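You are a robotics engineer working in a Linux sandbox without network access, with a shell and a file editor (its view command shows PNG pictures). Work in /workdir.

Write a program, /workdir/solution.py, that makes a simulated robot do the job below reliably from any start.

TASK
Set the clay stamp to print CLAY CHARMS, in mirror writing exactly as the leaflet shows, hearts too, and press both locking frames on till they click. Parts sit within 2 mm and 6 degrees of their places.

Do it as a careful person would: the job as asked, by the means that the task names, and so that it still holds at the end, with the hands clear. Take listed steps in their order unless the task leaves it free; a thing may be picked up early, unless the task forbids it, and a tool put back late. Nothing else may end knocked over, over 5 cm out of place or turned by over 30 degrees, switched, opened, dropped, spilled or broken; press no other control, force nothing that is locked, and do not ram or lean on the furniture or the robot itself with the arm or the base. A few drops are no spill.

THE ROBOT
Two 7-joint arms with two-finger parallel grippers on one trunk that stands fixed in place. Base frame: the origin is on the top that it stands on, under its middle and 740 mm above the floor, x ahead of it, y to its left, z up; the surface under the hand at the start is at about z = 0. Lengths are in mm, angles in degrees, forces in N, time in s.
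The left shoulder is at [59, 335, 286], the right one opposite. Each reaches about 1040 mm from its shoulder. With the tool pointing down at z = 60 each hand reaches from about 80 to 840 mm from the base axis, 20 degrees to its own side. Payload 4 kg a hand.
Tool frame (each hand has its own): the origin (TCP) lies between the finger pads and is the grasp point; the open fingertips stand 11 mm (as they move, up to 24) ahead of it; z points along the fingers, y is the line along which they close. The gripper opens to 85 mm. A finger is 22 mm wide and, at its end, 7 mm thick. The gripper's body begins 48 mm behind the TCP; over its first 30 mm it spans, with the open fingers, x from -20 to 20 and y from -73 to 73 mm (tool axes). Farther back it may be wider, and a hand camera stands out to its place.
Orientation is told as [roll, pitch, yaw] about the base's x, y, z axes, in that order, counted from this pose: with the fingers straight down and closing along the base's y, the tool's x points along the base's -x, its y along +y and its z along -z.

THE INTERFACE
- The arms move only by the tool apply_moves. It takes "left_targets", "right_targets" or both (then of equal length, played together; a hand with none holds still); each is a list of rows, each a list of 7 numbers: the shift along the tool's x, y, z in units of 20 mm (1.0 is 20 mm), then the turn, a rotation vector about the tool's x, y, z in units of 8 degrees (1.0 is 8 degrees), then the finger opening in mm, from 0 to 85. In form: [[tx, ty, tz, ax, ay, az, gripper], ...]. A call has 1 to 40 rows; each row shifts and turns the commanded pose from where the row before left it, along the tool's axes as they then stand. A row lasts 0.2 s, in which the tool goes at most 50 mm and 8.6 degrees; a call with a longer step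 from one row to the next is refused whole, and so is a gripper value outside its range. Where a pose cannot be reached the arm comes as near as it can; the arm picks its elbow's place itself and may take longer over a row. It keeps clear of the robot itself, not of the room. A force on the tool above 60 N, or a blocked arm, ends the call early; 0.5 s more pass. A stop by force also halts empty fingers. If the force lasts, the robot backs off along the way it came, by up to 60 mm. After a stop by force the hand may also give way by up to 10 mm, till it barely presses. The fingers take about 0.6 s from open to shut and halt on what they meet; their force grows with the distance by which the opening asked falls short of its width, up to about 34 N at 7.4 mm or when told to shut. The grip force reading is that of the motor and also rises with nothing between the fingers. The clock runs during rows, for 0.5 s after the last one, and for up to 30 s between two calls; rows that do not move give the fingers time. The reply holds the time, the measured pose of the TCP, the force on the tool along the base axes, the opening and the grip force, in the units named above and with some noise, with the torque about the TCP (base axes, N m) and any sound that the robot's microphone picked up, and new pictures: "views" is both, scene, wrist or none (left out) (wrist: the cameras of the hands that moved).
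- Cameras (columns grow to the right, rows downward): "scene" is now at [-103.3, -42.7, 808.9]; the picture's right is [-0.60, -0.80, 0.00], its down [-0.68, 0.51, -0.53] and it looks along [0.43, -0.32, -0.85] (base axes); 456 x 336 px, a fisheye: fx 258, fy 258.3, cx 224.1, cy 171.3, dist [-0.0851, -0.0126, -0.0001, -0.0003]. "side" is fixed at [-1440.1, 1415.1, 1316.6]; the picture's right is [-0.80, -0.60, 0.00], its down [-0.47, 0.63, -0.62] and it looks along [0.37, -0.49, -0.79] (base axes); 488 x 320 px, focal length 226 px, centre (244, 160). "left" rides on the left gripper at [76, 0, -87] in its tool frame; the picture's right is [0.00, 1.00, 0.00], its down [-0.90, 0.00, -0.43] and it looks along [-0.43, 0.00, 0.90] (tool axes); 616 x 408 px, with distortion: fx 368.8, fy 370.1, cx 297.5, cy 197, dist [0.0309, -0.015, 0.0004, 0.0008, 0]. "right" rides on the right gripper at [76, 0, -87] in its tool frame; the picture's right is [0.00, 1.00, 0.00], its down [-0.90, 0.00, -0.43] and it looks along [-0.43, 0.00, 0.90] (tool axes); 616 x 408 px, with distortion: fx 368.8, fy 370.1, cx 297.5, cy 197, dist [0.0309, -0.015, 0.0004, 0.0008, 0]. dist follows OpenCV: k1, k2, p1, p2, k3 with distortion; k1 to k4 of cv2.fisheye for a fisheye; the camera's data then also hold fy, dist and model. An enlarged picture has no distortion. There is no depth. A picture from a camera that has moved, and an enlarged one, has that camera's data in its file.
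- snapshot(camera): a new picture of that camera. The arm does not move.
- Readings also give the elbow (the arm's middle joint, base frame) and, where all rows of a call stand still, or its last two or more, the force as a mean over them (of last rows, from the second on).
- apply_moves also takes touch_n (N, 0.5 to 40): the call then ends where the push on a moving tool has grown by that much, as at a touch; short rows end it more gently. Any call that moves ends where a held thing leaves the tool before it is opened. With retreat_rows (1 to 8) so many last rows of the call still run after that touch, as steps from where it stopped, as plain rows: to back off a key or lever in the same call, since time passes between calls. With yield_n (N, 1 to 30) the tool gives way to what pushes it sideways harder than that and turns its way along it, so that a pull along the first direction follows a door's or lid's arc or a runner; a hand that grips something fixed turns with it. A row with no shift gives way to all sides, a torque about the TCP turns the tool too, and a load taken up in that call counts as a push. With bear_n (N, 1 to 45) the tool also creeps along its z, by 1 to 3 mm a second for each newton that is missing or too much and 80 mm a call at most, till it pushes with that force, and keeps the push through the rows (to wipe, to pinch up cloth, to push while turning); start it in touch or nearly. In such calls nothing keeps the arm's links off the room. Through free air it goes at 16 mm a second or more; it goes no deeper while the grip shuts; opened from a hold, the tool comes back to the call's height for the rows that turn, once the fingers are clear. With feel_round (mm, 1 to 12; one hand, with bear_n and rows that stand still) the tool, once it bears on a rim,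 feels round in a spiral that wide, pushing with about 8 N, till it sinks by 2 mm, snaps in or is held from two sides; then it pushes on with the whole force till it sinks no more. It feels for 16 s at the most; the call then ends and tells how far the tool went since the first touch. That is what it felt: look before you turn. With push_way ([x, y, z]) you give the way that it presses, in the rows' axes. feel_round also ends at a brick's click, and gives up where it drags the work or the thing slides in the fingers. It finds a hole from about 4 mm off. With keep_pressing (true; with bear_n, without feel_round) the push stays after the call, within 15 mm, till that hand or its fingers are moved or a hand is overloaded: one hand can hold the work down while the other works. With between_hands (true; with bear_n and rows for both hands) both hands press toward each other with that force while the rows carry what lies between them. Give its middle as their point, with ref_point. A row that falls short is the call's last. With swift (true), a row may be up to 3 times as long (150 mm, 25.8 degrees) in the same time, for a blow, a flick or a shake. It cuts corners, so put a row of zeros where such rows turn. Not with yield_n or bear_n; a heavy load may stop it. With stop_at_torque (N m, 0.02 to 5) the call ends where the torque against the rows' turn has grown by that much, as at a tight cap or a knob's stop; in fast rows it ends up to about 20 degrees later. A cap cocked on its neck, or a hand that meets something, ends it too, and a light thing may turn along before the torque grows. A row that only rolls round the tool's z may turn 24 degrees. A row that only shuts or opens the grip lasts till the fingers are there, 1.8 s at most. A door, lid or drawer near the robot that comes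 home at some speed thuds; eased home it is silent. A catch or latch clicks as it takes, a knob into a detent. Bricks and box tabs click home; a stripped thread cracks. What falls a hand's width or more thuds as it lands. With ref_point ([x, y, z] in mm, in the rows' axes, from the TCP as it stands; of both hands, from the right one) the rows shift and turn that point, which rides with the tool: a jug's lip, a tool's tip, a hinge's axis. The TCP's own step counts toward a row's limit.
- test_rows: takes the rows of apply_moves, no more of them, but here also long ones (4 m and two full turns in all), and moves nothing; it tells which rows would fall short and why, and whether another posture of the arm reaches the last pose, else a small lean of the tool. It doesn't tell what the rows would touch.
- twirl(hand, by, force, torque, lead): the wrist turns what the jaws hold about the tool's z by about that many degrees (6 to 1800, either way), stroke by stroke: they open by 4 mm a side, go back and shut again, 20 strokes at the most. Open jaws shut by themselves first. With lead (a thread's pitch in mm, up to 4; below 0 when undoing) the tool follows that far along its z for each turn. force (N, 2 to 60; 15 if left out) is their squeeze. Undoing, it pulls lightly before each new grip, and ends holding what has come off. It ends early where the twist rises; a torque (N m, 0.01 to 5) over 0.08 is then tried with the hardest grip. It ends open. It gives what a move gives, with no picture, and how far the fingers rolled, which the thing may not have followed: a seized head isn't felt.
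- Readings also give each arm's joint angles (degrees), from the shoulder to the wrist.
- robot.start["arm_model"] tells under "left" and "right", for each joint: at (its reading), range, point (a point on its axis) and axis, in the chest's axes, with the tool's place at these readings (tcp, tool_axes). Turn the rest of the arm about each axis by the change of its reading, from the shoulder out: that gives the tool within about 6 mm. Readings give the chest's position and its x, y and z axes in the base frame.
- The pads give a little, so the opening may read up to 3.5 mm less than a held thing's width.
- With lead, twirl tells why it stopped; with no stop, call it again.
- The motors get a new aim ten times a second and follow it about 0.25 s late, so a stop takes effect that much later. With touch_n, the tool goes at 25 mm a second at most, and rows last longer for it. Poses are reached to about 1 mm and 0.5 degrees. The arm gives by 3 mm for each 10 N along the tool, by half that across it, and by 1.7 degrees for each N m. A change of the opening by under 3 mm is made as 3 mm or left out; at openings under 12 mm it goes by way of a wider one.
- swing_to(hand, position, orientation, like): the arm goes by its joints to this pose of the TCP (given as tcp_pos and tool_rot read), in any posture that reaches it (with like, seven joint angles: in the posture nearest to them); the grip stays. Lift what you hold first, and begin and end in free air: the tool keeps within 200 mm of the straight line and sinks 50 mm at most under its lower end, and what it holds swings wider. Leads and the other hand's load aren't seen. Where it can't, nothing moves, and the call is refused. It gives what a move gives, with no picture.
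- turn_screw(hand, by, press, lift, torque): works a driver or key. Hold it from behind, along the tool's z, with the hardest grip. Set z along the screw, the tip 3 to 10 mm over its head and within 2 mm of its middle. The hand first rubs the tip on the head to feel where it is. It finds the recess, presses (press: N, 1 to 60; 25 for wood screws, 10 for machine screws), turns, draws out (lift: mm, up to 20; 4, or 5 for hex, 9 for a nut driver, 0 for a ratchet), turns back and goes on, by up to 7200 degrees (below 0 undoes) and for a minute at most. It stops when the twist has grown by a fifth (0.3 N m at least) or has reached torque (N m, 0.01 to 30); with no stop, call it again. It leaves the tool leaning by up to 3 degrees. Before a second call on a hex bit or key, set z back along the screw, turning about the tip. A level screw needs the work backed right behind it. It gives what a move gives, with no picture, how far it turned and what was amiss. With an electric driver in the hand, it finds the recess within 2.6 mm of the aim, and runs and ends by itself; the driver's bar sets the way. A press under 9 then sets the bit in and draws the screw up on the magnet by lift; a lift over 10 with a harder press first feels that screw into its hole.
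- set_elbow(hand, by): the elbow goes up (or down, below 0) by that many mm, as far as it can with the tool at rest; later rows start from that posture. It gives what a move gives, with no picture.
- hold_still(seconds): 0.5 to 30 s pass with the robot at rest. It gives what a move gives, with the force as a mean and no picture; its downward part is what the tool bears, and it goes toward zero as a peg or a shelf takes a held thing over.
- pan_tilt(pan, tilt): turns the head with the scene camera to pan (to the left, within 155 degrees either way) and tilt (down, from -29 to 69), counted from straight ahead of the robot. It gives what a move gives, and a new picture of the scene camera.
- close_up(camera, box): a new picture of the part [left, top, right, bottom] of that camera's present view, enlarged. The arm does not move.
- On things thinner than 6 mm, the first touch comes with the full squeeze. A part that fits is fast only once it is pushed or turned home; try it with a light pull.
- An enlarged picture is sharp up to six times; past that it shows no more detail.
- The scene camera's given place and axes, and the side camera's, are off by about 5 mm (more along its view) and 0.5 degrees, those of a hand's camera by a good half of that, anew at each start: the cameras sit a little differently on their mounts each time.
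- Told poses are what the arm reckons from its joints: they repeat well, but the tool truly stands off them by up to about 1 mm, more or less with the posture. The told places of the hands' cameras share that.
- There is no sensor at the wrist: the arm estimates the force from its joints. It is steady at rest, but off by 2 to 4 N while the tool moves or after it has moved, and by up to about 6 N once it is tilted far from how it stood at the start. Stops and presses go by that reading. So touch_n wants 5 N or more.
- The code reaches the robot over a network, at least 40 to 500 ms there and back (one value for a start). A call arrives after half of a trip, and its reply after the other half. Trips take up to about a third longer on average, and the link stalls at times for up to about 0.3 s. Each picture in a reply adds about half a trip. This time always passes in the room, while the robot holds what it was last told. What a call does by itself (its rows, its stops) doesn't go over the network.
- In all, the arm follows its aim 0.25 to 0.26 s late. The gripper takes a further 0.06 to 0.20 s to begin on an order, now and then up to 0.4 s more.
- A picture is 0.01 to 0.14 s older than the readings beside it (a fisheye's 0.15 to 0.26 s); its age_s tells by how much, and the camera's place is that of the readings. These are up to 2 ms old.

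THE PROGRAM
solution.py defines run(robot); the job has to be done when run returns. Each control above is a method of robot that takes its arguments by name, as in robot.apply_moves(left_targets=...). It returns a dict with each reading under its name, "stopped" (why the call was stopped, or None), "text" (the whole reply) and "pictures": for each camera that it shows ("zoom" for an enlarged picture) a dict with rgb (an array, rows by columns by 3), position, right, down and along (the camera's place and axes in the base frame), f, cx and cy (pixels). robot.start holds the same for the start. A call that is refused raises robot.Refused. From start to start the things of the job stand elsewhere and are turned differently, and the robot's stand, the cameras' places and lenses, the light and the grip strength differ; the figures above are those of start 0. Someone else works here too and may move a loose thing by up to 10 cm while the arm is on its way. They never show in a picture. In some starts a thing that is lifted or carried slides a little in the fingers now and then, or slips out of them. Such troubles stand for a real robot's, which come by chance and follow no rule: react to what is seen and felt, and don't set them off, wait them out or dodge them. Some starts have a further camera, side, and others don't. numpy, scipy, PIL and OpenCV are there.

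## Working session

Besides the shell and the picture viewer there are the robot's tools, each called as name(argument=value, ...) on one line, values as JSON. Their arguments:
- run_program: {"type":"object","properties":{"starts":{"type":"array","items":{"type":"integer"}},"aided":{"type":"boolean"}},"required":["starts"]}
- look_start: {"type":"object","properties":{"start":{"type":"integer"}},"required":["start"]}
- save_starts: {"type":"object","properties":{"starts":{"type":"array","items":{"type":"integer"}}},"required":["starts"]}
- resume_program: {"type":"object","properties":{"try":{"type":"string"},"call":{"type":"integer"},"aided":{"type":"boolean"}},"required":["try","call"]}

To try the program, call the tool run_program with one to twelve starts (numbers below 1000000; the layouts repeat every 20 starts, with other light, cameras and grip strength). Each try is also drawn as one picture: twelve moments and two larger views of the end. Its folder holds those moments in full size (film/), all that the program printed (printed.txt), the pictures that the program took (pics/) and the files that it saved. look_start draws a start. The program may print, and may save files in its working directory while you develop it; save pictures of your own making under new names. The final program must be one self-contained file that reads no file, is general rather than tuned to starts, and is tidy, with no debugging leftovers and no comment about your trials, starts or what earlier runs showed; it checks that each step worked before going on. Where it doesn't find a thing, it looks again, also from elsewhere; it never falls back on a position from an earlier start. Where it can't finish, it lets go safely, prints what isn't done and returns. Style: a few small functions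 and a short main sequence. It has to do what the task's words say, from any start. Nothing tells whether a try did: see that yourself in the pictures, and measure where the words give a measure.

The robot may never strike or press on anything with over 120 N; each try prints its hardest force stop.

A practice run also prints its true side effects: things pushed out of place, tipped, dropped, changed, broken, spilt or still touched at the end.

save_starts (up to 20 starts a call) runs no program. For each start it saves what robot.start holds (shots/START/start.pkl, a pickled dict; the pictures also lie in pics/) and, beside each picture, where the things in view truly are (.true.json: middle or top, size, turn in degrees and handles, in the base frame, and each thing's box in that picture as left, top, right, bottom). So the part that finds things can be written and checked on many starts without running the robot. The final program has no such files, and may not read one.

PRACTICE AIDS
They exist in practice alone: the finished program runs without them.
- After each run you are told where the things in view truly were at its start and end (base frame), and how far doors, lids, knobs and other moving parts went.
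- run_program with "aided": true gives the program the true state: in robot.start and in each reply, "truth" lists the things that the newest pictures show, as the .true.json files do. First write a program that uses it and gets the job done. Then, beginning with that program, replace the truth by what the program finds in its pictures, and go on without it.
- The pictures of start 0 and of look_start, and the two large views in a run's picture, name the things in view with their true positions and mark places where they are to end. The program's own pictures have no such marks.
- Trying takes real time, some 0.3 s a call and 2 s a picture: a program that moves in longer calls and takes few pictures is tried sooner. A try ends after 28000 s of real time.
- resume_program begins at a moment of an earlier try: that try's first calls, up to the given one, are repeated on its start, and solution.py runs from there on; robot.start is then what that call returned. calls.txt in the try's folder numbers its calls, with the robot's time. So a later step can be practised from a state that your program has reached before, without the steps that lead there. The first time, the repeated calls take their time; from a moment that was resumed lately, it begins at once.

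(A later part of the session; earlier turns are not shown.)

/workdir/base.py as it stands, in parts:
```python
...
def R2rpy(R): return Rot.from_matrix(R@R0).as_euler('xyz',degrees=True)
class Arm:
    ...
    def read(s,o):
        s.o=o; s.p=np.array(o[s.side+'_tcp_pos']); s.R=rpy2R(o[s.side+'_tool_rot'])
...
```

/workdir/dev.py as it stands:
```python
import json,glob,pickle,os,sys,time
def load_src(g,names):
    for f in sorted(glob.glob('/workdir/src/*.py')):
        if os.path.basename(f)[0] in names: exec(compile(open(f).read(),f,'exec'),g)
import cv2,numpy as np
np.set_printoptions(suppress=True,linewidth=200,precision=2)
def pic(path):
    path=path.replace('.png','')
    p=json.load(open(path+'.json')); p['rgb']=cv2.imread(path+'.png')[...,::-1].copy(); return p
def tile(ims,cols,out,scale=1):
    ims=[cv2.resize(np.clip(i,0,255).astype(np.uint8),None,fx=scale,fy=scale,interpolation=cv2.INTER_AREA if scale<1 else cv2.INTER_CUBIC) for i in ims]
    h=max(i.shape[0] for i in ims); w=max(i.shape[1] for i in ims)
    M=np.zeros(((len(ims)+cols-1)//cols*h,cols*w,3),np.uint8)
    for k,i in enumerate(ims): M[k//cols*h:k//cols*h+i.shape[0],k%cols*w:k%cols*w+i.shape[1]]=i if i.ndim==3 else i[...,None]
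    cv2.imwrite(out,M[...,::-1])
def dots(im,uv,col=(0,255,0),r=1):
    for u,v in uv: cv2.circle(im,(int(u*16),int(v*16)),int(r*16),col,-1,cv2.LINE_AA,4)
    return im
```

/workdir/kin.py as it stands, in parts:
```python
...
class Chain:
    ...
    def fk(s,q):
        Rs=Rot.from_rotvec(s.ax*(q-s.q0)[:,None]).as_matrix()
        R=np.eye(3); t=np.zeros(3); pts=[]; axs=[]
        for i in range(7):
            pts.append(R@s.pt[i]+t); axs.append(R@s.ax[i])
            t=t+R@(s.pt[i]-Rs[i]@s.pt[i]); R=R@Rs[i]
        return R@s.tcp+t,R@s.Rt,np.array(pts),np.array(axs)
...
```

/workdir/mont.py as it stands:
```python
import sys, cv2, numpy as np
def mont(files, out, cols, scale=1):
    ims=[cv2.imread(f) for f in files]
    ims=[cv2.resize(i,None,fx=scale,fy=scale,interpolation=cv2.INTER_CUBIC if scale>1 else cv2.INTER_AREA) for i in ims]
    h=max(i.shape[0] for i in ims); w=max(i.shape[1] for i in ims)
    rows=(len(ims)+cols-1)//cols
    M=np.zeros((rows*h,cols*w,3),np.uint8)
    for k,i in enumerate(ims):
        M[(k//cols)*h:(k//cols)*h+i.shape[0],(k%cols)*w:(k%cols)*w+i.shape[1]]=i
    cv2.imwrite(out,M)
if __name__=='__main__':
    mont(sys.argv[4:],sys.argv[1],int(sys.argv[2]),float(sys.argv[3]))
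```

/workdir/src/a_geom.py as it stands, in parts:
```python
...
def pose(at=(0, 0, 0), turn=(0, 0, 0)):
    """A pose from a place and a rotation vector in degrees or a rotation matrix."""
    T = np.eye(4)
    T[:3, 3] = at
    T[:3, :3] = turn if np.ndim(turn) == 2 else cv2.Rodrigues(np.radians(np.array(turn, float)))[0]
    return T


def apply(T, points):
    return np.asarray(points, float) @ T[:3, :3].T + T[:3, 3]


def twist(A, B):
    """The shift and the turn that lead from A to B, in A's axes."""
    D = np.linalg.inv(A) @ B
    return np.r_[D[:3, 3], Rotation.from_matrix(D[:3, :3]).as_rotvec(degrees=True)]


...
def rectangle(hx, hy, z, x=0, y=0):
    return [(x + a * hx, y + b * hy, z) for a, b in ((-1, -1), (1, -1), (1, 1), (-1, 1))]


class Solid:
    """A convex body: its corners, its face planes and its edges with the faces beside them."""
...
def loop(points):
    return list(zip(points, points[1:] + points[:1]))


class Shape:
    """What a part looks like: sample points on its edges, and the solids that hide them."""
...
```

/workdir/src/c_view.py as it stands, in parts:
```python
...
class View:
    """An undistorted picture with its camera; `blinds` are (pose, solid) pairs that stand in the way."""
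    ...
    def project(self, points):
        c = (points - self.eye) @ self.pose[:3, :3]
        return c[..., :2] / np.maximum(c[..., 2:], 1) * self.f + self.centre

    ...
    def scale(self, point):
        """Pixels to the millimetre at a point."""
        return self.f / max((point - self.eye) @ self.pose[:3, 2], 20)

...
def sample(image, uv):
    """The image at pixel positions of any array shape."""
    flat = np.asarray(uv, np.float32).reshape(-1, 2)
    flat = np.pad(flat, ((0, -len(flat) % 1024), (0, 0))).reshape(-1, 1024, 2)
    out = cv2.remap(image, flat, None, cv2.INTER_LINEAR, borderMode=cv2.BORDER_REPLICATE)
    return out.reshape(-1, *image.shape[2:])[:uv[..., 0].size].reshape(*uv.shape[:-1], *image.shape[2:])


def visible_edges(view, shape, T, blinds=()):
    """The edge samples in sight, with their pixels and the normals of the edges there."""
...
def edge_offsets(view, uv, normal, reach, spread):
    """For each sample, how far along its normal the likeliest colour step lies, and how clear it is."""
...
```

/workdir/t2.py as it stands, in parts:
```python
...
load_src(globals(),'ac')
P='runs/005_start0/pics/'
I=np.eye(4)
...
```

View /workdir/m1.png

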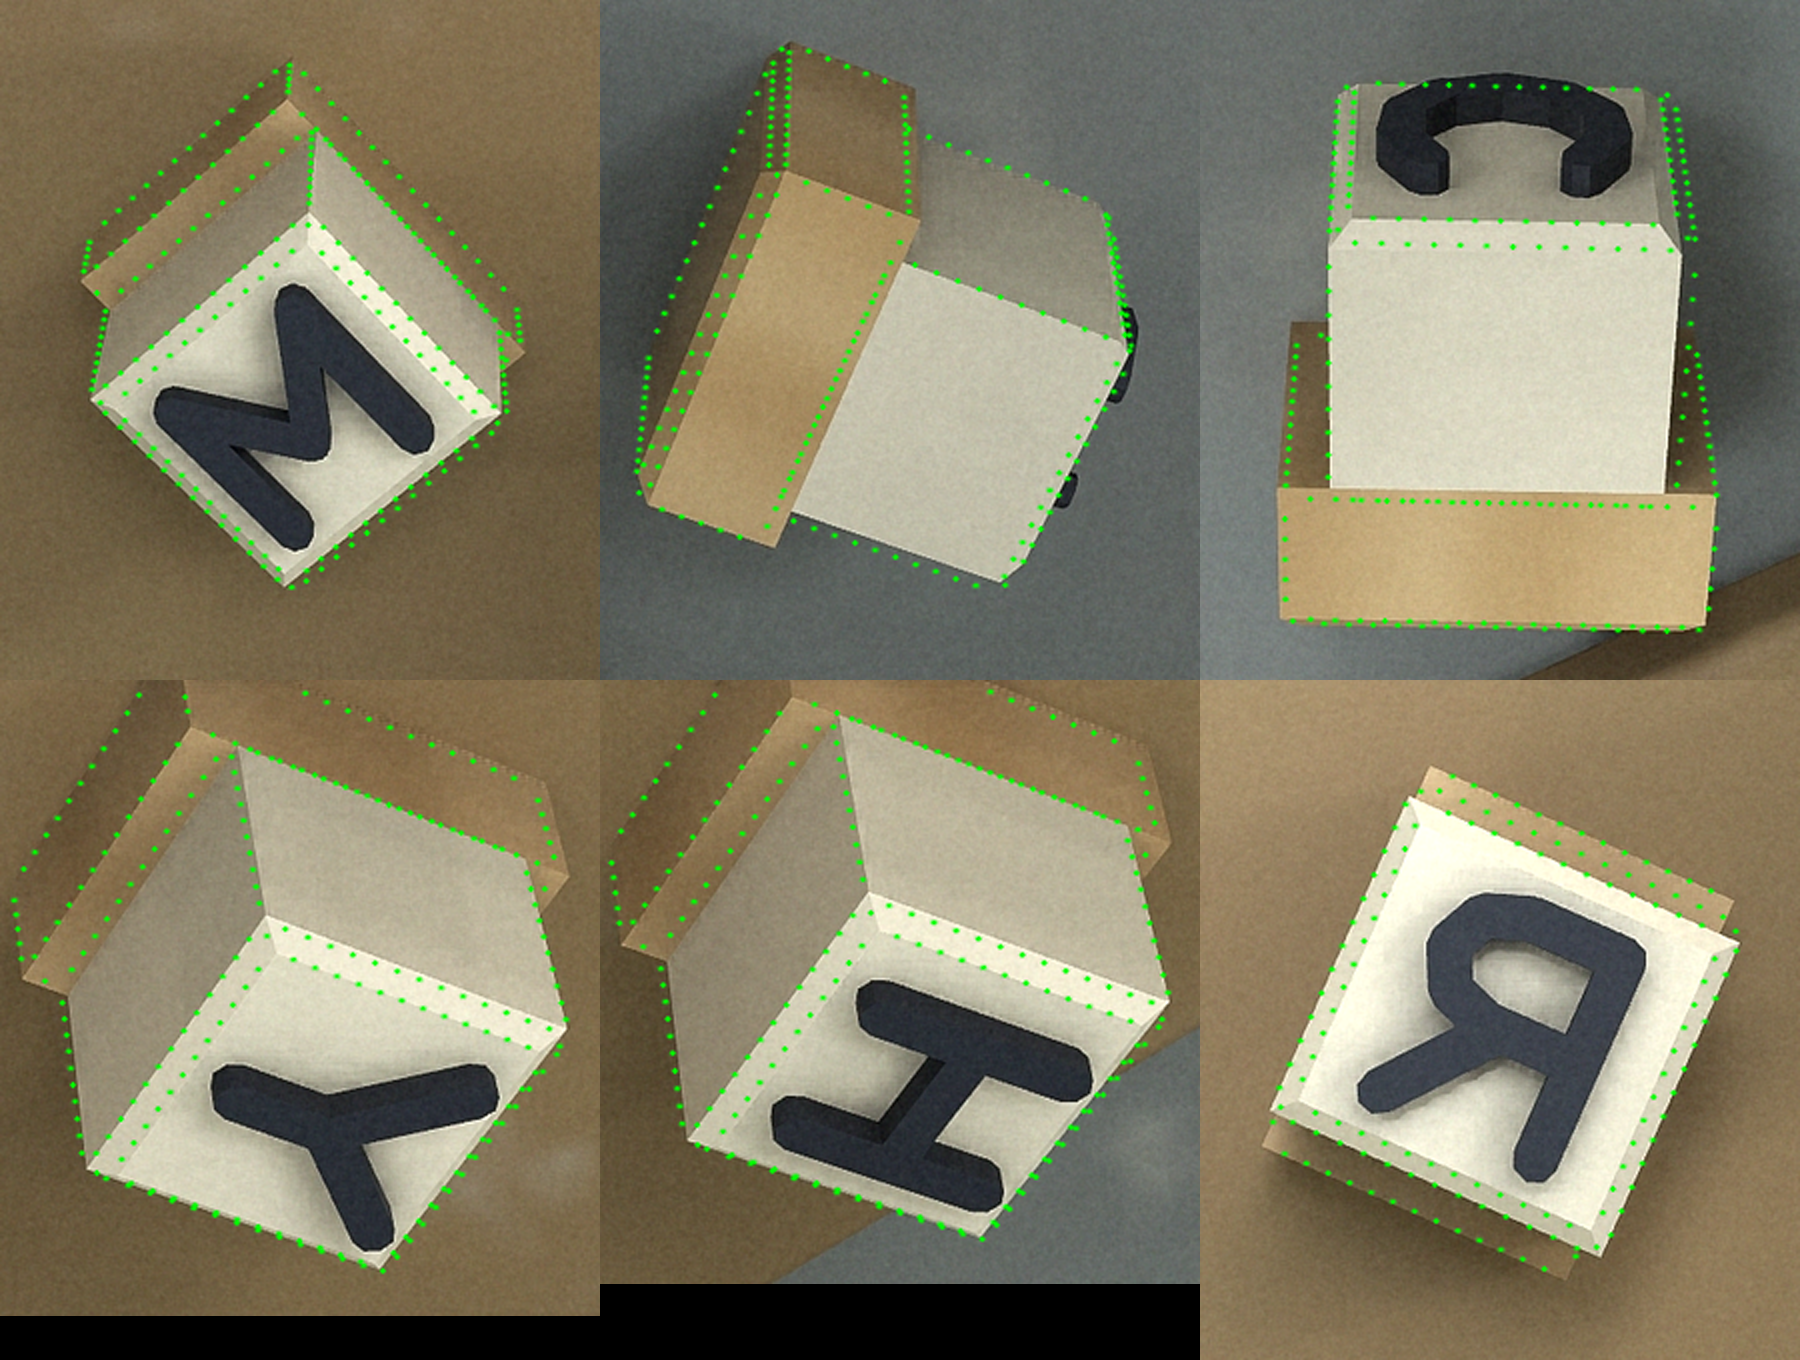

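```bash
cd /workdir; cat > t3.py <<'E'
from dev import *
load_src(globals(),'ac')
M=np.load('M0.npy')
P='runs/005_start0/pics/';Q='runs/004_start0/pics/'
def shape(x):
    zf,zt,c,cb,bw,bl,cz,fw,fl=x
    foot=Solid(rectangle(fw-cb,fl-cb,0),rectangle(fw,fl,cb),rectangle(fw,fl,zf))
    body=Solid(rectangle(bw,bl,zf),rectangle(bw,bl,zt-cz),rectangle(bw-c,bl-c,zt))
    E=np.array(foot.edges+body.edges); S=Shape(E[:1],[foot,body],1.5)
    L=np.linalg.norm(E[:,1]-E[:,0],axis=1); E=E[L>3]; fr=np.linspace(.12,.88,9)
    S.points=(E[:,None,0]+(E[:,1]-E[:,0])[:,None]*fr[:,None]).reshape(-1,3)
    S.ways=np.repeat((E[:,1]-E[:,0])/L[L>3,None],9,0); return S
x=np.array([9.5,26.5,1.1,0.8,10,9.6,1.1,10,12.5])
S=shape(x)
lying=pose((290,147,10),(0,0,239))@pose(turn=(0,-90,0))@pose((0,0,-14))
data=[(Q+'013_zoom',pose((683,-3,9),(0,0,125))),(Q+'013_zoom',pose((694,41,9),(0,0,-82))),(Q+'017_zoom',lying),(Q+'021_zoom',lying),(P+'051_zoom',pose((748,-132,9),(0,0,-66))),(P+'055_zoom',pose((840,18,9),(0,0,-67))),(P+'040_zoom',pose((169,21,9),(0,0,29))),(P+'029_zoom',pose((123,-9,9),(0,0,156))),(P+'035_zoom',pose((202,-92,9),(0,0,50))),(P+'044_zoom',pose((184,65,9),(0,0,-50))),(P+'048_zoom',pose((251,-100,9),(0,0,-6)))]
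vs=[View(pic(f),M) for f,_ in data]
Ts=[fit([v],S,c,[3,2,1.5,1,.7,.5],free=(2,2,.5,.3,.3,3))[0] for v,(f,c) in zip(vs,data)]
for reach in (.9,.7,.6,.5,.4,.3,.3):
    S=shape(x); obs=[]
    for v,T in zip(vs,Ts):
        pts,uv,n=visible_edges(v,S,T); idx=[int(np.argmin(np.abs(S.points-p).sum(1))) for p in pts]
        sc=v.scale(T[:3,3]); off,cl=edge_offsets(v,uv,n,max(2,reach*sc),4); obs.append((idx,uv+n*off[:,None],n,cl,sc))
    def res(y):
        S=shape(y[:9]); out=[(y[7:9]-[10,12.5])*100]
        for k,(v,T,(idx,tg,n,cl,sc)) in enumerate(zip(vs,Ts,obs)):
            d=y[9+6*k:15+6*k]; T2=T@pose(d[:3],d[3:])
            out+= [((v.project(apply(T2,S.points[idx]))-tg)*n).sum(1)*cl/sc/0.08, twist(data[k][1],T2)/[1,1,1,.3,.3,1]]
        return np.concatenate(out)
    r=least_squares(res,np.r_[x,np.zeros(6*len(vs))],loss='cauchy',diff_step=None,max_nfev=12,x_scale=1.0)
    x=r.x[:9]; Ts=[T@pose(r.x[9+6*k:12+6*k],r.x[12+6*k:15+6*k]) for k,T in enumerate(Ts)]; print(x,r.cost)
for v,T,(f,c) in zip(vs,Ts,data):
    T2,q=fit([v],shape(x),T,[.5,.4,.3,.3]); print(f,twist(c,T),twist(c,T2),q)
pickle.dump((data,Ts),open('t3.pkl','wb'))
E
time python3 t3.py
```

```text
[10.   26.14  1.23  1.09 10.06  9.56  1.26 10.06 12.56] 264.0625172459696
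[10.06 26.1   1.23  1.21 10.04  9.54  1.25 10.03 12.53] 103.76147273647233
[10.04 26.06  1.23  1.21 10.02  9.52  1.24 10.01 12.51] 81.41486745867324
[10.04 26.06  1.23  1.21 10.03  9.52  1.24 10.01 12.51] 72.56318684628076
[10.04 26.06  1.23  1.21 10.03  9.52  1.24 10.01 12.51] 69.02232575879111
[10.04 26.05  1.23  1.21 10.03  9.52  1.24 10.01 12.51] 60.67449343434332
[10.04 26.05  1.23  1.21 10.03  9.52  1.24 10.01 12.51] 60.66350776498751
runs/004_start0/pics/013_zoom [ 0.79 -0.59  1.16  0.08 -0.03  0.52] [ 0.8  -0.58  1.18  0.09 -0.04  0.51] 0.8357622623443604
runs/004_start0/pics/013_zoom [-0.88 -0.05  1.22 -0.07 -0.04  0.37] [-0.88 -0.05  1.24 -0.07 -0.04  0.37] 0.8936341404914856
runs/004_start0/pics/017_zoom [ 0.41  0.07  0.72  1.29 -0.02 -0.07] [ 0.41  0.07  0.72  1.29 -0.02 -0.07] 0.8443958759307861
runs/004_start0/pics/021_zoom [0.45 0.07 0.57 1.26 0.04 0.16] [0.46 0.07 0.58 1.27 0.04 0.15] 0.8854449987411499
runs/005_start0/pics/051_zoom [-1.1   0.4   0.63 -0.12  0.   -0.29] [-1.08  0.42  0.58 -0.13  0.01 -0.29] 0.8347833752632141
runs/005_start0/pics/055_zoom [-1.18  0.44  0.81 -0.14 -0.01  0.37] [-1.15  0.46  0.76 -0.15  0.    0.37] 0.8532491326332092
runs/005_start0/pics/040_zoom [-0.16  0.42  0.61  0.11  0.45  0.55] [-0.19  0.42  0.62  0.12  0.52  0.56] 0.9260473847389221
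runs/005_start0/pics/029_zoom [ 0.33 -0.04  0.67  0.04  0.    0.41] [ 0.36 -0.04  0.68  0.04 -0.06  0.42] 0.8774018287658691
runs/005_start0/pics/035_zoom [0.36 0.17 0.61 0.12 0.04 0.1 ] [0.09 0.18 0.66 0.13 0.66 0.09] 0.8456308841705322
runs/005_start0/pics/044_zoom [-0.27 -0.03  0.57 -0.09 -0.01  0.62] [-0.28 -0.03  0.59 -0.1   0.02  0.62] 0.8288950324058533
runs/005_start0/pics/048_zoom [0.2  0.68 0.85 0.02 0.   0.27] [ 0.23  0.68  0.86  0.02 -0.07  0.27] 0.9322203993797302
real	0m12.377s
user	0m16.168s
sys	0m0.249s
```

```bash
cd /workdir; cat > src/b_parts.py <<'E'


# ---------------------------------------------------------------- the parts, each with its origin under its middle

TABLE_Z, BOARD_Z, PLATE_THICK, POCKET_DEPTH = 0.0, 9.0, 18.0, 10.0
PITCH, ROW_Y, PIN_X = 23.5, 26.0, 79.25

# The leaflet's view from above, upper row first, from left to right; "*" is a heart.
LAYOUT = ("*YALC*", "SMRAHC")

FOOT = Solid(rectangle(8.8, 11.3, 0), rectangle(10, 12.5, 1.2), rectangle(10, 12.5, 10))
BODY = Solid(rectangle(10, 9.5, 10), rectangle(10, 9.5, 24.8), rectangle(8.8, 8.3, 26))
STAMP = Shape(FOOT.edges + BODY.edges, [FOOT, BODY], 2.0)
STAMP_BULK = box(10, 12.5, 0, 28)
STAMP_MIDDLE = np.array([0, 0, 14.0])

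PLATE_BULK = box(90, 52, 0, PLATE_THICK)
PLATE = Shape(loop(rectangle(90, 52, PLATE_THICK))
              + [e for y in (-ROW_Y, ROW_Y) for e in loop(rectangle(70.25, 14, PLATE_THICK, 0, y))], [], 2.5)
PINS = [box(3, 3, PLATE_THICK, PLATE_THICK + 8, x, y) for x in (-PIN_X, PIN_X) for y in (-ROW_Y, ROW_Y)]

FRAME_BULK = box(87.25, 16, 0, 10)
FRAME = Shape(loop(rectangle(87.25, 16, 10)) + loop(rectangle(70.25, 10.4, 10)), [], 2.5)
E
cat > t4.py <<'E'
from dev import *
load_src(globals(),'abc')
M=np.load('M0.npy')
data,Ts=pickle.load(open('t3.pkl','rb'))
def rect(v,T,z,half,res=20):
    g=np.arange(-half*res,half*res+1)/res; X,Y=np.meshgrid(g,-g)
    return sample(v.rgb,v.project(apply(T,np.stack([X,Y,0*X+z],-1))))
items=[(View(pic(data[k][0]),M),Ts[k]) for k in (0,1,4,5,6,7,8,9,10)]
def und(f):
    p=pic(f); K=np.array([[p['f'],0,p['cx']-.5],[0,p['fy'],p['cy']-.5],[0,0,1]]); K2=K.copy(); K2[1,1]=p['f']
    p['rgb']=cv2.undistort(p['rgb'],K,np.array(p['dist']),None,K2); return p
for f,c in [('runs/005_start0/pics/004_left',pose((605,52,9),(0,0,2))),('runs/005_start0/pics/050_left',pose((691,-100,9),(0,0,171))),('runs/004_start0/pics/016_left',pose((365,119,9),(0,0,-111)))]:
    v=View(und(f),M); T,q=fit([v],STAMP,c,[2,1.5,1,1],free=(2,2,.5,.3,.3,3)); print(q); items.append((v,T))
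ims=[np.clip(rect(v,T,28,10)*1.3,0,255) for v,T in items]
for im in ims:
    for k in range(0,401,20): im[k,::4]=(0,200,0) if k%100 else (255,0,0); im[::4,k]=(0,200,0) if k%100 else (255,0,0)
tile(ims,4,'m1.png',1.1)
pickle.dump(items,open('t4.pkl','wb'))
E
python3 t4.py
```

```text
0.3210437297821045
0.643161416053772
0.6275718808174133
```

View /workdir/m1.png

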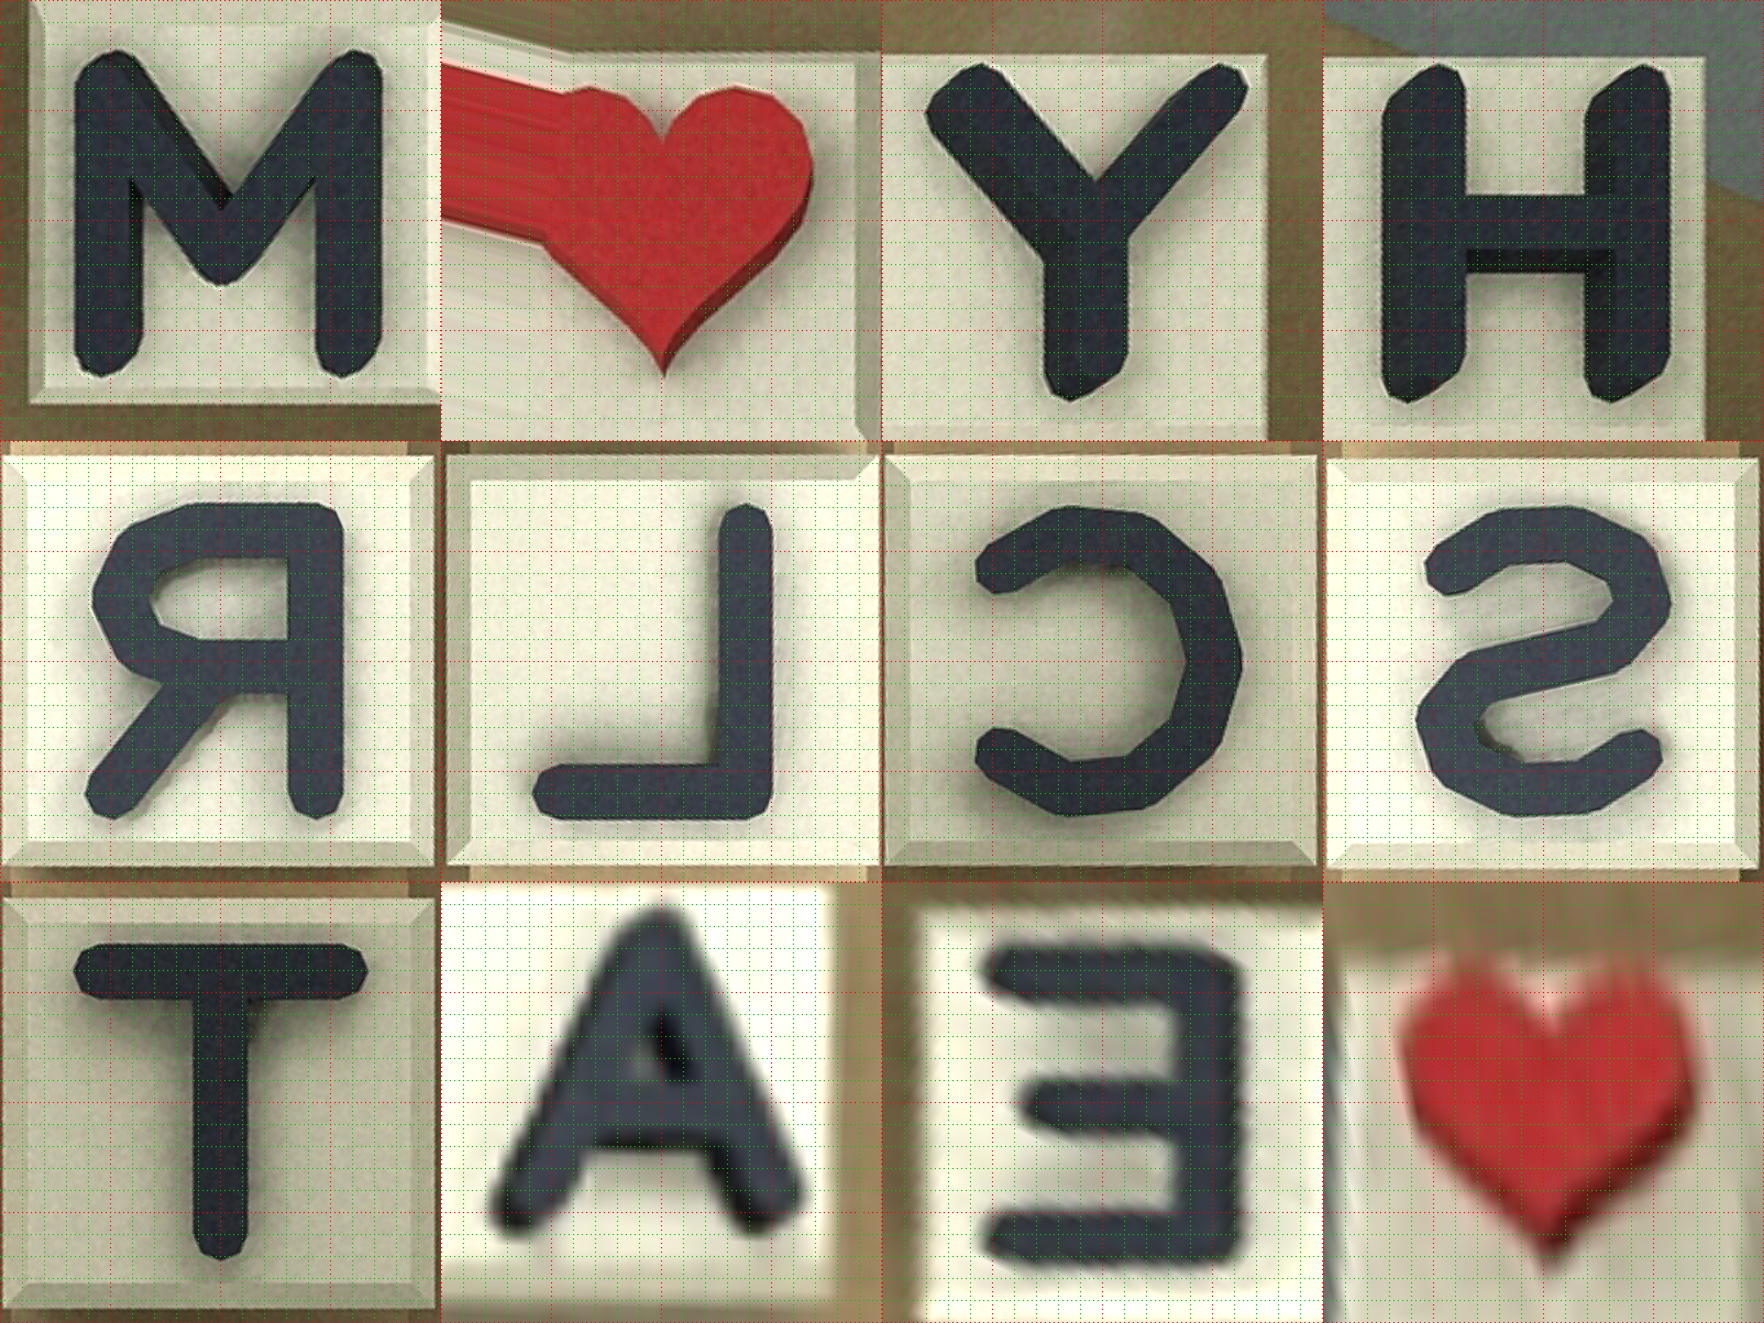

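```bash
cd /workdir; cat >> src/b_parts.py <<'E'

# The mirrored letters as strokes of 2.5 mm, and the heart's outline.
STROKES = {
    "A": [[(-5.4, -5.9), (0, 5.9), (5.4, -5.9)], [(-3.5, -1.8), (3.5, -1.8)]],
    "C": [[(-4.6, 4.3), (-1.5, 5.8), (1.6, 5.6), (4.2, 3.4), (5.1, 0), (4.2, -3.4), (1.6, -5.6), (-1.5, -5.8),
           (-4.6, -4.3)]],
    "E": [[(-4.3, 5.9), (4.3, 5.9), (4.3, -5.9), (-4.3, -5.9)], [(4.3, 0), (-2.5, 0)]],
    "H": [[(-4.6, -5.9), (-4.6, 5.9)], [(4.6, -5.9), (4.6, 5.9)], [(-4.6, 0), (4.6, 0)]],
    "L": [[(3.9, 5.9), (3.9, -5.9), (-4.6, -5.9)]],
    "M": [[(-5.4, -5.9), (-5.4, 5.9), (0, -1.7), (5.4, 5.9), (5.4, -5.9)]],
    "R": [[(4.3, -5.9), (4.3, 5.9), (-1.3, 5.9), (-3.7, 4.8), (-4.5, 2.7), (-3.6, 0.8), (-1.2, -0.3), (4.3, -0.3)],
          [(-0.3, -0.3), (-4.9, -5.9)]],
    "S": [[(-4.2, 4.3), (-1.6, 5.7), (1.3, 5.8), (3.8, 4.4), (4.5, 2.6), (2.8, 0.6), (-2.8, -0.6), (-4.5, -2.6),
           (-3.8, -4.4), (-1.3, -5.8), (1.6, -5.7), (4.2, -4.3)]],
    "T": [[(-5.4, 5.9), (5.4, 5.9)], [(0, 5.9), (0, -5.9)]],
    "Y": [[(-5.4, 5.9), (0, 0), (5.4, 5.9)], [(0, 0), (0, -5.9)]],
    "*": [[(0, 3.4), (1.5, 5.5), (3.3, 6), (5.3, 5.3), (6.6, 3), (6.3, 1), (4.8, -1.2), (1.2, -4.5), (0, -6.4),
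           (-1.2, -4.5), (-4.8, -1.2), (-6.3, 1), (-6.6, 3), (-5.3, 5.3), (-3.3, 6), (-1.5, 5.5)]],
}
E
cat > exp1.py <<'E'
DOWN=np.diag([-1.,1,-1])
def told(o,side='left'): return pose(o[side+'_tcp_pos'],Rotation.from_euler('xyz',o[side+'_tool_rot'],degrees=True).as_matrix()@DOWN)
def tool(x,y,z,yaw=0,lean=(0,0,0)): return pose((x,y,z),lean)@pose(turn=(0,0,yaw))@pose(turn=DOWN)
class H:
    def __init__(s,robot): s.r=robot; s.o=robot.start; s.T=told(s.o); s.g=85; s.yaw=0
    def path(s,Ts,still=0,**k):
        rows=[]
        for T in Ts:
            d=twist(s.T,T); rows.append([*(d[:3]/20),*(d[3:]/8),s.g]); s.T=T
        rows+=[[0]*6+[s.g]]*still
        for i in range(0,len(rows),40):
            s.o=s.r.apply_moves(left_targets=[[float(x) for x in r] for r in rows[i:i+40]],**k)
        o=s.o; err=twist(s.T,told(o))
        extra=[l for l in o['text'].split('\n') if not l.startswith(('left_','right_','chest','head','t:'))]
        print('t',o['t'],np.round(told(o)[:3,3],1),'err',err.round(2),'q',o['left_joint angles'],'elb',o['left_elbow'],'F',o['left_ft_force'],'w',o['left_grip_width'],o['stopped'],extra)
        if o['stopped'] or np.abs(err).max()>4: s.T=told(o)
        return o
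    def go(s,x,y,z,yaw,step=45,**k):
        p0=s.T[:3,3].copy(); p=np.array([x,y,z]); n=int(max(1,np.ceil(np.linalg.norm(p-p0)/step),np.ceil(abs(yaw-s.yaw)/8)))
        Ts=[tool(*(p0+(p-p0)*i/n),s.yaw+(yaw-s.yaw)*i/n) for i in range(1,n+1)]; s.yaw=yaw
        return s.path(Ts,**k)
def run(robot):
    np.set_printoptions(suppress=True,linewidth=200)
    import copy
    robot.swing_to(hand='right',position=[629,-227,918],orientation=PARK,like=[0,8,-12,35,0,50,145.6])
    h=H(robot)
    for a in [(470,-40,110,0),(470,-40,110,90),(470,-40,110,180)]:
        h.go(*a); h.path([],still=2); robot.close_up(camera='left',box=[0,0,616,408])
    for a in [(200,-90,100,180),(130,60,100,90),(690,40,100,90),(600,-120,100,270),(470,-40,100,180),(340,-40,100,0)]:
        h.go(*a)
    for g in (0,19,34,85):
        h.g=g; h.go(340,-40,42,0,still=3); h.go(340,-40,10,0,step=2,touch_n=5); h.path([],still=2); h.go(340,-40,50,0)
        robot.close_up(camera='left',box=[0,0,616,408])
    h.g=32; h.go(605,52,80,2,still=2); robot.close_up(camera='left',box=[200,170,400,303])
    h.go(605,52,46,2,step=15,still=1); h.g=0; h.path([],still=3); h.go(605,52,90,2)
    robot.close_up(camera='left',box=[0,0,616,408])
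    h.go(528.75,-66,90,180); h.go(528.75,-66,68,180,still=2)
    robot.close_up(camera='left',box=[0,0,616,408]); robot.close_up(camera='left',box=[170,220,450,408])
    h.go(528.75,-66,48,180,step=2,touch_n=6); h.path([],still=2)
    robot.close_up(camera='left',box=[170,220,450,408])
    h.g=30; h.path([],still=2); h.go(528.75,-66,90,180); robot.close_up(camera='left',box=[0,0,616,408])
E
python3 - <<'E'
exec(open('/workdir/base.py').read()+open('/workdir/kin.py').read())
import pickle
st=pickle.load(open('/workdir/shots/0/start.pkl','rb')); K=Chain(st,'right'); p,R,_,_=K.fk(np.radians([0,8,-12,35,0,50,145.6]))
open('/workdir/solution.py','w').write(open('/workdir/src/a_geom.py').read()+f'PARK={R2rpy(R).tolist()}\n'+open('/workdir/exp1.py').read())
E
```

```text
(no output)
```

run_program(starts=[0], aided=true)

```text
start 0: the program ran to its end; ended at 89 s after 52 calls; force stops 0; side effects: none; picture: runs/006_start0/film.png
truly, at the start (base frame, mm): steel stamp plate middle [470.0, -40.0, 22.0], turned -180.0 degrees; heart stamp middle [694.0, 41.0, 23.0], turned -82.0 degrees; letter c stamp middle [290.0, 147.0, 10.0], turned 149.0 degrees; letter l stamp middle [122.0, -9.0, 23.0], turned 156.0 degrees; letter a stamp middle [605.0, 52.0, 23.0], turned 2.0 degrees; letter y stamp middle [747.0, -132.0, 23.0], turned -66.0 degrees; heart stamp middle [365.0, 119.0, 23.0], turned -111.0 degrees; letter c stamp middle [201.0, -92.0, 23.0], turned 50.0 degrees; letter h stamp middle [839.0, 18.0, 23.0], turned -67.0 degrees; letter a stamp middle [646.0, -122.0, 23.0], turned -77.0 degrees; letter r stamp middle [168.0, 21.0, 23.0], turned 29.0 degrees; letter m stamp middle [683.0, -3.0, 23.0], turned 125.0 degrees; letter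 s stamp middle [183.0, 65.0, 23.0], turned -50.0 degrees; locking frame middle [470.0, -145.0, 14.0], turned -180.0 degrees; locking frame middle [491.0, 60.0, 14.0], turned -10.0 degrees; stamp ware board middle [470.0, -30.0, 5.0], turned -180.0 degrees
truly, at the end (base frame, mm): steel stamp plate middle [470.0, -40.0, 22.0], turned -180.0 degrees; heart stamp middle [694.0, 41.0, 23.0], turned -82.0 degrees; letter c stamp middle [290.0, 147.0, 10.0], turned 149.0 degrees; letter l stamp middle [122.0, -9.0, 23.0], turned 156.0 degrees; letter a stamp middle [528.0, -66.0, 31.0], turned -180.0 degrees; letter y stamp middle [747.0, -132.0, 23.0], turned -66.0 degrees; heart stamp middle [365.0, 119.0, 23.0], turned -111.0 degrees; letter c stamp middle [201.0, -92.0, 23.0], turned 50.0 degrees; letter h stamp middle [839.0, 18.0, 23.0], turned -67.0 degrees; letter a stamp middle [646.0, -122.0, 23.0], turned -77.0 degrees; letter r stamp middle [168.0, 21.0, 23.0], turned 29.0 degrees; letter s stamp middle [183.0, 65.0, 23.0], turned -50.0 degrees; locking frame middle [470.0, -145.0, 14.0], turned -180.0 degrees; locking frame middle [491.0, 60.0, 14.0], turned -10.0 degrees; stamp ware board middle [470.0, -30.0, 5.0], turned -180.0 degrees; letter e stamp middle [690.0, -100.0, 23.0], turned 171.0 degrees
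he tool's z of: [50.0, -350.0]"]
t 71.7 [604.1  52.6  46.3] err [ 0.88  0.63 -0.3   0.    0.    0.2 ] q [8.8, 62.6, -42.0, 66.2, 40.7, 65.3, 127.1] elb [428.0, 280.0, 482.9] F [-0.6, 1.1, -0.5] w 32.0 None ["left joints allow a turn about the tool's z of: [60.0, -350.0]"]
t 73.3 [604.3  52.7  46.7] err [ 0.68  0.72 -0.7   0.1  -0.   -0.4 ] q [8.8, 62.5, -41.9, 66.2, 40.6, 65.3, 126.6] elb [428.0, 280.1, 484.1] F [-0.5, 0.8, 0.0] w 19.3 None ["left joints allow a turn about the tool's z of: [60.0, -350.0]"]
t 74.3 [604.4  52.7  89.8] err [ 0.58  0.72  0.2   0.    0.   -0.2 ] q [8.7, 59.4, -43.1, 64.3, 38.8, 69.8, 128.1] elb [417.1, 283.1, 504.0] F [1.0, 1.5, -1.2] w 19.3 None ["left joints allow a turn about the tool's z of: [50.0, -350.0]"]
t 80.1 [528.8 -65.2  90.3] err [ 0.05 -0.8  -0.3  -0.1   0.2  -0.4 ] q [38.9, 52.3, -2.5, 65.0, 2.3, 62.6, -41.9] elb [321.9, 125.0, 542.9] F [0.3, 2.6, -1.8] w 19.3 None ["left joints allow a turn about the tool's z of: [250.0, -160.0]"]
t 81.5 [528.6 -65.6  68.2] err [-0.15 -0.4  -0.2   0.    0.2  -0.2 ] q [38.9, 53.9, -2.4, 65.9, 2.4, 60.0, -41.8] elb [328.0, 121.1, 534.0] F [0.0, 2.0, -1.1] w 19.3 None ["left joints allow a turn about the tool's z of: [250.0, -160.0]"]
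t 84.5 [529.2 -65.6  62.3] err [  0.45  -0.4  -14.3    0.     0.2   -0.2 ] q [39.0, 54.5, -2.4, 66.0, 2.4, 59.4, -41.7] elb [329.0, 119.1, 531.0] F [0.2, 1.4, -0.7] w 19.3 stopped in row 6 (left hand): the force on the tool changed by as much as was asked; the commanded pose now lies on the row's line, as far along as the tool got ["left joints allow a turn about the tool's z of: [250.0, -160.0]", "stopped in row 6 (left hand): the force on the tool changed by as much as was asked; the commanded pose now lies on the row's line, as far along as the tool got"]
t 85.7 [529.1 -65.2  62.3] err [-0.1 -0.4 -0.  -0.1  0.2  0. ] q [38.9, 54.3, -2.4, 66.4, 2.4, 59.0, -41.8] elb [329.0, 119.9, 532.1] F [2.2, -0.1, -1.2] w 18.7 None ["left joints allow a turn about the tool's z of: [250.0, -160.0]"]
t 87.5 [529.2 -65.1  62.3] err [ 0.  -0.5  0.   0.1 -0.  -0. ] q [39.0, 54.5, -2.4, 66.0, 2.4, 59.5, -41.7] elb [329.9, 119.0, 531.0] F [1.0, 1.1, 0.0] w 30.1 None ["left joints allow a turn about the tool's z of: [250.0, -160.0]"]
t 88.5 [528.2 -65.9  89.5] err [-0.55 -0.1   0.5   0.1   0.2  -0.2 ] q [39.1, 52.4, -2.4, 64.9, 2.3, 62.7, -41.7] elb [321.9, 124.0, 542.9] F [-0.8, 1.7, -0.5] w 30.1 None ["left joints allow a turn about the tool's z of: [250.0, -160.0]"]
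```

```bash
cd /workdir; head -c 6000 runs/006*/printed.txt
```

```text
t 5.8 [469.5 -40.2 109.7] err [ 0.5 -0.2  0.3 -0.2  0.   0. ] q [25.6, 47.7, -30.9, 78.8, 26.0, 60.7, 119.0] elb [342.0, 202.1, 571.0] F [-0.6, 1.1, 0.4] w 85.1 None ["left joints allow a turn about the tool's z of: [80.0, -350.0]"]
t 6.9 [469.4 -39.6 110.1] err [ 0.6  0.4 -0.1  0.   0.   0. ] q [25.4, 47.5, -31.0, 79.2, 26.0, 60.4, 119.0] elb [341.1, 204.0, 572.0] F [-0.7, 0.5, -0.4] w 85.1 None ["left joints allow a turn about the tool's z of: [80.0, -350.0]"]
t 10.6 [469.5 -40.5 109.7] err [ 0.5  0.5  0.3 -0.1 -0.   0. ] q [37.8, 43.9, -7.4, 79.5, 6.1, 57.1, 43.4] elb [292.9, 156.1, 590.0] F [-0.1, 2.4, -0.3] w 85.1 None ["left joints allow a turn about the tool's z of: [170.0, -260.0]"]
t 11.8 [469.9 -39.9 109.4] err [-0.1  0.1  0.6 -0.1 -0.   0.1] q [37.8, 43.9, -7.5, 79.5, 6.1, 57.1, 43.6] elb [292.9, 156.1, 590.0] F [-0.6, 2.4, -0.2] w 85.1 None ["left joints allow a turn about the tool's z of: [170.0, -260.0]"]
t 15.4 [469.9 -40.  110.2] err [-0.1  0.  -0.2 -0.  -0.1 -0.3] q [50.3, 43.7, 15.0, 80.1, -12.2, 57.8, -33.0] elb [251.1, 108.8, 589.2] F [0.8, 0.7, -0.1] w 85.1 None ["left joints allow a turn about the tool's z of: [260.0, -170.0]"]
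t 16.6 [470.2 -39.7 110.2] err [ 0.2 -0.3 -0.2  0.1 -0.1 -0.1] q [50.2, 43.8, 14.9, 80.1, -12.2, 57.8, -32.9] elb [251.1, 108.8, 589.2] F [0.5, 0.6, 0.1] w 85.1 None ["left joints allow a turn about the tool's z of: [260.0, -170.0]"]
t 19.2 [198.8 -88.9  99.6] err [-1.2 -1.1  0.4  0.1  0.1 -0.1] q [82.4, 33.1, 15.7, 104.8, -12.1, 43.7, -60.4] elb [96.0, 100.9, 636.9] F [1.0, 1.3, -0.5] w 85.1 None ["left joints allow a turn about the tool's z of: [300.0, -140.0]"]
t 22.4 [129.4  60.8  99.4] err [-0.8  0.6  0.6  0.3 -0.1  0.2] q [66.9, 18.5, -10.8, 133.6, 7.8, 28.4, 6.2] elb [116.9, 211.0, 685.2] F [1.0, 0.5, -0.1] w 85.1 None ["left joints allow a turn about the tool's z of: [250.0, -260.0]"]
t 25.9 [690.1  41.5  99.9] err [-1.5 -0.1  0.1 -0.1 -0.1  0.1] q [22.6, 66.0, -7.6, 33.2, 7.0, 81.2, 63.3] elb [416.9, 187.0, 458.1] F [-0.4, 2.4, 0.1] w 85.1 None ["left joints allow a turn about the tool's z of: [120.0, -250.0]"]
t 31.4 [ 600.  -119.3  100.4] err [ 0.7  0.  -0.4  0.   0.  -0.1] q [43.9, 68.1, 19.6, 28.7, -18.2, 84.7, -124.7] elb [346.2, 62.9, 441.0] F [0.1, 1.5, -0.1] w 85.1 None ["left joints allow a turn about the tool's z of: [310.0, -50.0]"]
t 34.7 [469.6 -38.7  99.9] err [-0.4 -1.3  0.1  0.1 -0.  -0.1] q [42.9, 44.0, 1.8, 80.6, -1.4, 55.4, -40.9] elb [277.8, 135.0, 588.0] F [-0.1, 1.9, -1.0] w 85.1 None ["left joints allow a turn about the tool's z of: [260.0, -170.0]"]
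t 40.0 [340.  -38.3  99.6] err [ 0.   1.7  0.4 -0.  -0.2 -0.1] q [24.7, 43.8, -45.4, 99.1, 38.0, 53.5, 94.2] elb [325.1, 217.1, 592.9] F [0.9, 1.9, -1.0] w 85.1 None ["left joints allow a turn about the tool's z of: [100.0, -360.0]"]
t 41.9 [339.8 -39.   41.6] err [ 0.2  1.   0.4 -0.2  0.  -0.2] q [27.5, 49.1, -40.7, 101.2, 42.8, 46.7, 90.4] elb [343.1, 191.1, 563.9] F [1.2, 0.7, -0.3] w 0.0 None ["left joints allow a turn about the tool's z of: [100.0, -360.0]"]
t 44.0 [340.5 -38.8  33.4] err [ -0.5   1.2 -23.4  -0.2   0.   -0.2] q [27.8, 49.9, -40.0, 101.4, 43.6, 45.7, 89.9] elb [345.2, 186.9, 559.9] F [0.5, 1.3, 1.0] w 0.0 stopped in row 6 (left hand): the force on the tool changed by as much as was asked; the commanded pose now lies on the row's line, as far along as the tool got ["left joints allow a turn about the tool's z of: [100.0, -360.0]", "stopped in row 6 (left hand): the force on the tool changed by as much as was asked; the commanded pose now lies on the row's line, as far along as the tool got"]
t 45.1 [340.5 -38.9  33.4] err [ 0.  -0.1 -0.  -0.   0.   0. ] q [27.8, 49.9, -40.0, 101.4, 43.6, 45.7, 89.9] elb [345.2, 186.9, 559.9] F [0.5, 1.2, 0.7] w 0.0 None ["left joints allow a turn about the tool's z of: [100.0, -360.0]"]
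t 46.1 [339.4 -40.   50.4] err [ 0.6  0.  -0.4  0.5 -0.1  0.3] q [26.7, 48.1, -41.7, 101.4, 42.4, 46.9, 91.2] elb [341.0, 197.2, 570.1] F [0.7, 2.5, -0.7] w 0.0 None ["left joints allow a turn about the tool's z of: [100.0, -360.0]"]
t 48.2 [339.3 -40.2  41.4] err [ 0.7 -0.2  0.6  0.4  0.   0.3] q [27.2, 49.0, -40.9, 101.6, 43.1, 45.9, 90.6] elb [343.0, 192.0, 565.1] F [-0.6, 2.8, 1.3] w 18.7 None ["left joints allow a turn about the tool's z of: [100.0, -360.0]"]
t 50.2 [339.6 -40.8  33.9] err [  0.4  -0.8 -23.9   0.4   0.    0.3] q [27.6, 49.8, -40.2, 101.7, 43.8, 45.0, 90.1] elb [346.1, 187.9, 561.1] F [0.1, 1.8, 2.0] w 18.7 stopped in row 6 (left hand): the force on the tool changed by as much as was asked; the commanded pose now lies on the row's line, as far along as the tool got ["left joints allow a turn about the tool's z of: [100.0, -360.0]", "stopped in row 6 (left hand): the force on the tool changed by as much as was asked; the commanded pose now lies on the row's line, as far along as the tool got"]
t 51.4 [339.6 -40.8  33.9] err [ 0.  0.  0.  0. -0.  0.] q [27.6, 49.8, -40.2, 101.7, 43.8, 45.0, 90.1] elb [345.1, 189.1, 560.9] F [0.0, 1.8, 1.8] w 18.7 None ["left joints allow a turn about the tool's z of: [100.0, -360.0]"]
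t 52.4 [340.7 -39.4  49.4] err [-0.7  0.6  0.6 -0.1  0.1 -0.1] q [27.0, 48.4, -41.5, 100.8, 42.1, 47.7, 91.1] elb [341.2, 195.0, 568.1] F [0.4, 0.8, -1.0] w 18.7 None ["left joints allow a turn about the tool's z of: [100.0, -360.0]"]
t 54.4 [339.7 -39.4  41.9] err [ 0.3  0.6  0.1 -0.1  0.1 -0.1] q [27.5, 49.1, -40.8, 101.2, 42.8, 46.7, 90.5] elb [343.0, 191.0, 565.0] F [0.7, 0.5, 1.0] w 34.0 None ["left joints allow a turn about the tool's z of: [100.0, -360.0]"]
t 56.7 [340.  -39.1  32.7] err [  0.    0.9 -22.7  -0.2   0.1  -0.1] q [27.8, 49.9, -40.0, 101.4, 43.6, 45.6, 89.9] elb [346.0, 187.0, 560.0] F [-0.3, 1.5, 1.7] w 34.0 stopped in row 7 (left hand): the force on the tool changed by as much as was asked; the commanded pose now lies on the row's line, as far along as the tool got ["left joints allow a turn about the tool's z of: [100.0, -360.0]", "stopped in row 7 (left hand): the force on 
```

```bash
cd /workdir; grep -n . runs/006*/printed.txt | sed -n '22,31p' | cut -c1-175;  P=runs/006_start0/pics; F=($(ls $P/*.png | grep -v 000_)); echo ${F[@]##*/}; python3 mont.py m1.png 4 0.75 ${F[@]:0:3} ${F[@]:4:9}
```

```text
22:t 56.7 [340.  -39.1  32.7] err [  0.    0.9 -22.7  -0.2   0.1  -0.1] q [27.8, 49.9, -40.0, 101.4, 43.6, 45.6, 89.9] elb [346.0, 187.0, 560.0] F [-0.3, 1.5, 1.7] w 34.0 stop
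23:t 57.8 [340.1 -39.2  32.7] err [-0.1 -0.1 -0.   0.1  0.  -0. ] q [27.9, 49.9, -40.0, 101.4, 43.6, 45.6, 89.9] elb [346.0, 187.0, 560.0] F [-0.1, 1.0, 1.2] w 34.0 None ["lef
24:t 58.8 [340.4 -40.8  49.9] err [-0.4 -0.8  0.1  0.  -0.1  0. ] q [27.1, 48.3, -41.4, 100.9, 42.2, 47.5, 91.0] elb [341.0, 194.2, 568.9] F [-0.2, 1.5, 0.6] w 34.0 None ["lef
25:t 60.9 [339.6 -40.8  42.1] err [ 0.4 -0.8 -0.1  0.1  0.   0.1] q [27.5, 49.1, -40.8, 101.2, 42.9, 46.5, 90.5] elb [342.9, 191.0, 564.9] F [0.9, 1.6, 1.1] w 85.1 None ["left
26:t 64.4 [340.1 -40.6  20.5] err [ -0.1  -0.6 -10.5   0.    0.    0.1] q [28.5, 51.1, -38.9, 101.7, 44.8, 43.9, 89.0] elb [349.0, 180.9, 553.1] F [-1.3, 1.8, 1.0] w 85.1 stop
27:t 65.6 [340.3 -40.5  20.6] err [-0.2  0.1 -0.1  0.   0.  -0.1] q [28.5, 51.1, -38.9, 101.7, 44.8, 43.9, 89.0] elb [349.0, 180.9, 553.1] F [-1.1, 1.8, 0.6] w 85.1 None ["lef
28:t 66.6 [340.1 -39.9  50.2] err [-0.1  0.1 -0.2  0.1 -0.1  0. ] q [27.0, 48.2, -41.4, 101.1, 42.3, 47.3, 91.0] elb [340.1, 195.1, 569.1] F [-0.3, 0.1, -0.7] w 85.1 None ["le
29:t 69.7 [604.5  53.1  79.9] err [0.46 1.12 0.1  0.1  0.   0.1 ] q [8.5, 60.2, -43.2, 64.8, 39.5, 68.9, 128.0] elb [420.2, 283.0, 499.0] F [-0.3, 1.7, -0.1] w 32.0 None ["lef
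30:t 71.7 [604.1  52.6  46.3] err [ 0.88  0.63 -0.3   0.    0.    0.2 ] q [8.8, 62.6, -42.0, 66.2, 40.7, 65.3, 127.1] elb [428.0, 280.0, 482.9] F [-0.6, 1.1, -0.5] w 32.0 None
31:t 73.3 [604.3  52.7  46.7] err [ 0.68  0.72 -0.7   0.1  -0.   -0.4 ] q [8.8, 62.5, -41.9, 66.2, 40.6, 65.3, 126.6] elb [428.0, 280.1, 484.1] F [-0.5, 0.8, 0.0] w 19.3 None 
005_zoom.png 009_zoom.png 012_zoom.png 028_zoom.png 034_zoom.png 040_zoom.png 046_zoom.png 049_zoom.png 053_zoom.png 057_zoom.png 058_zoom.png 062_zoom.png 065_zoom.png
```

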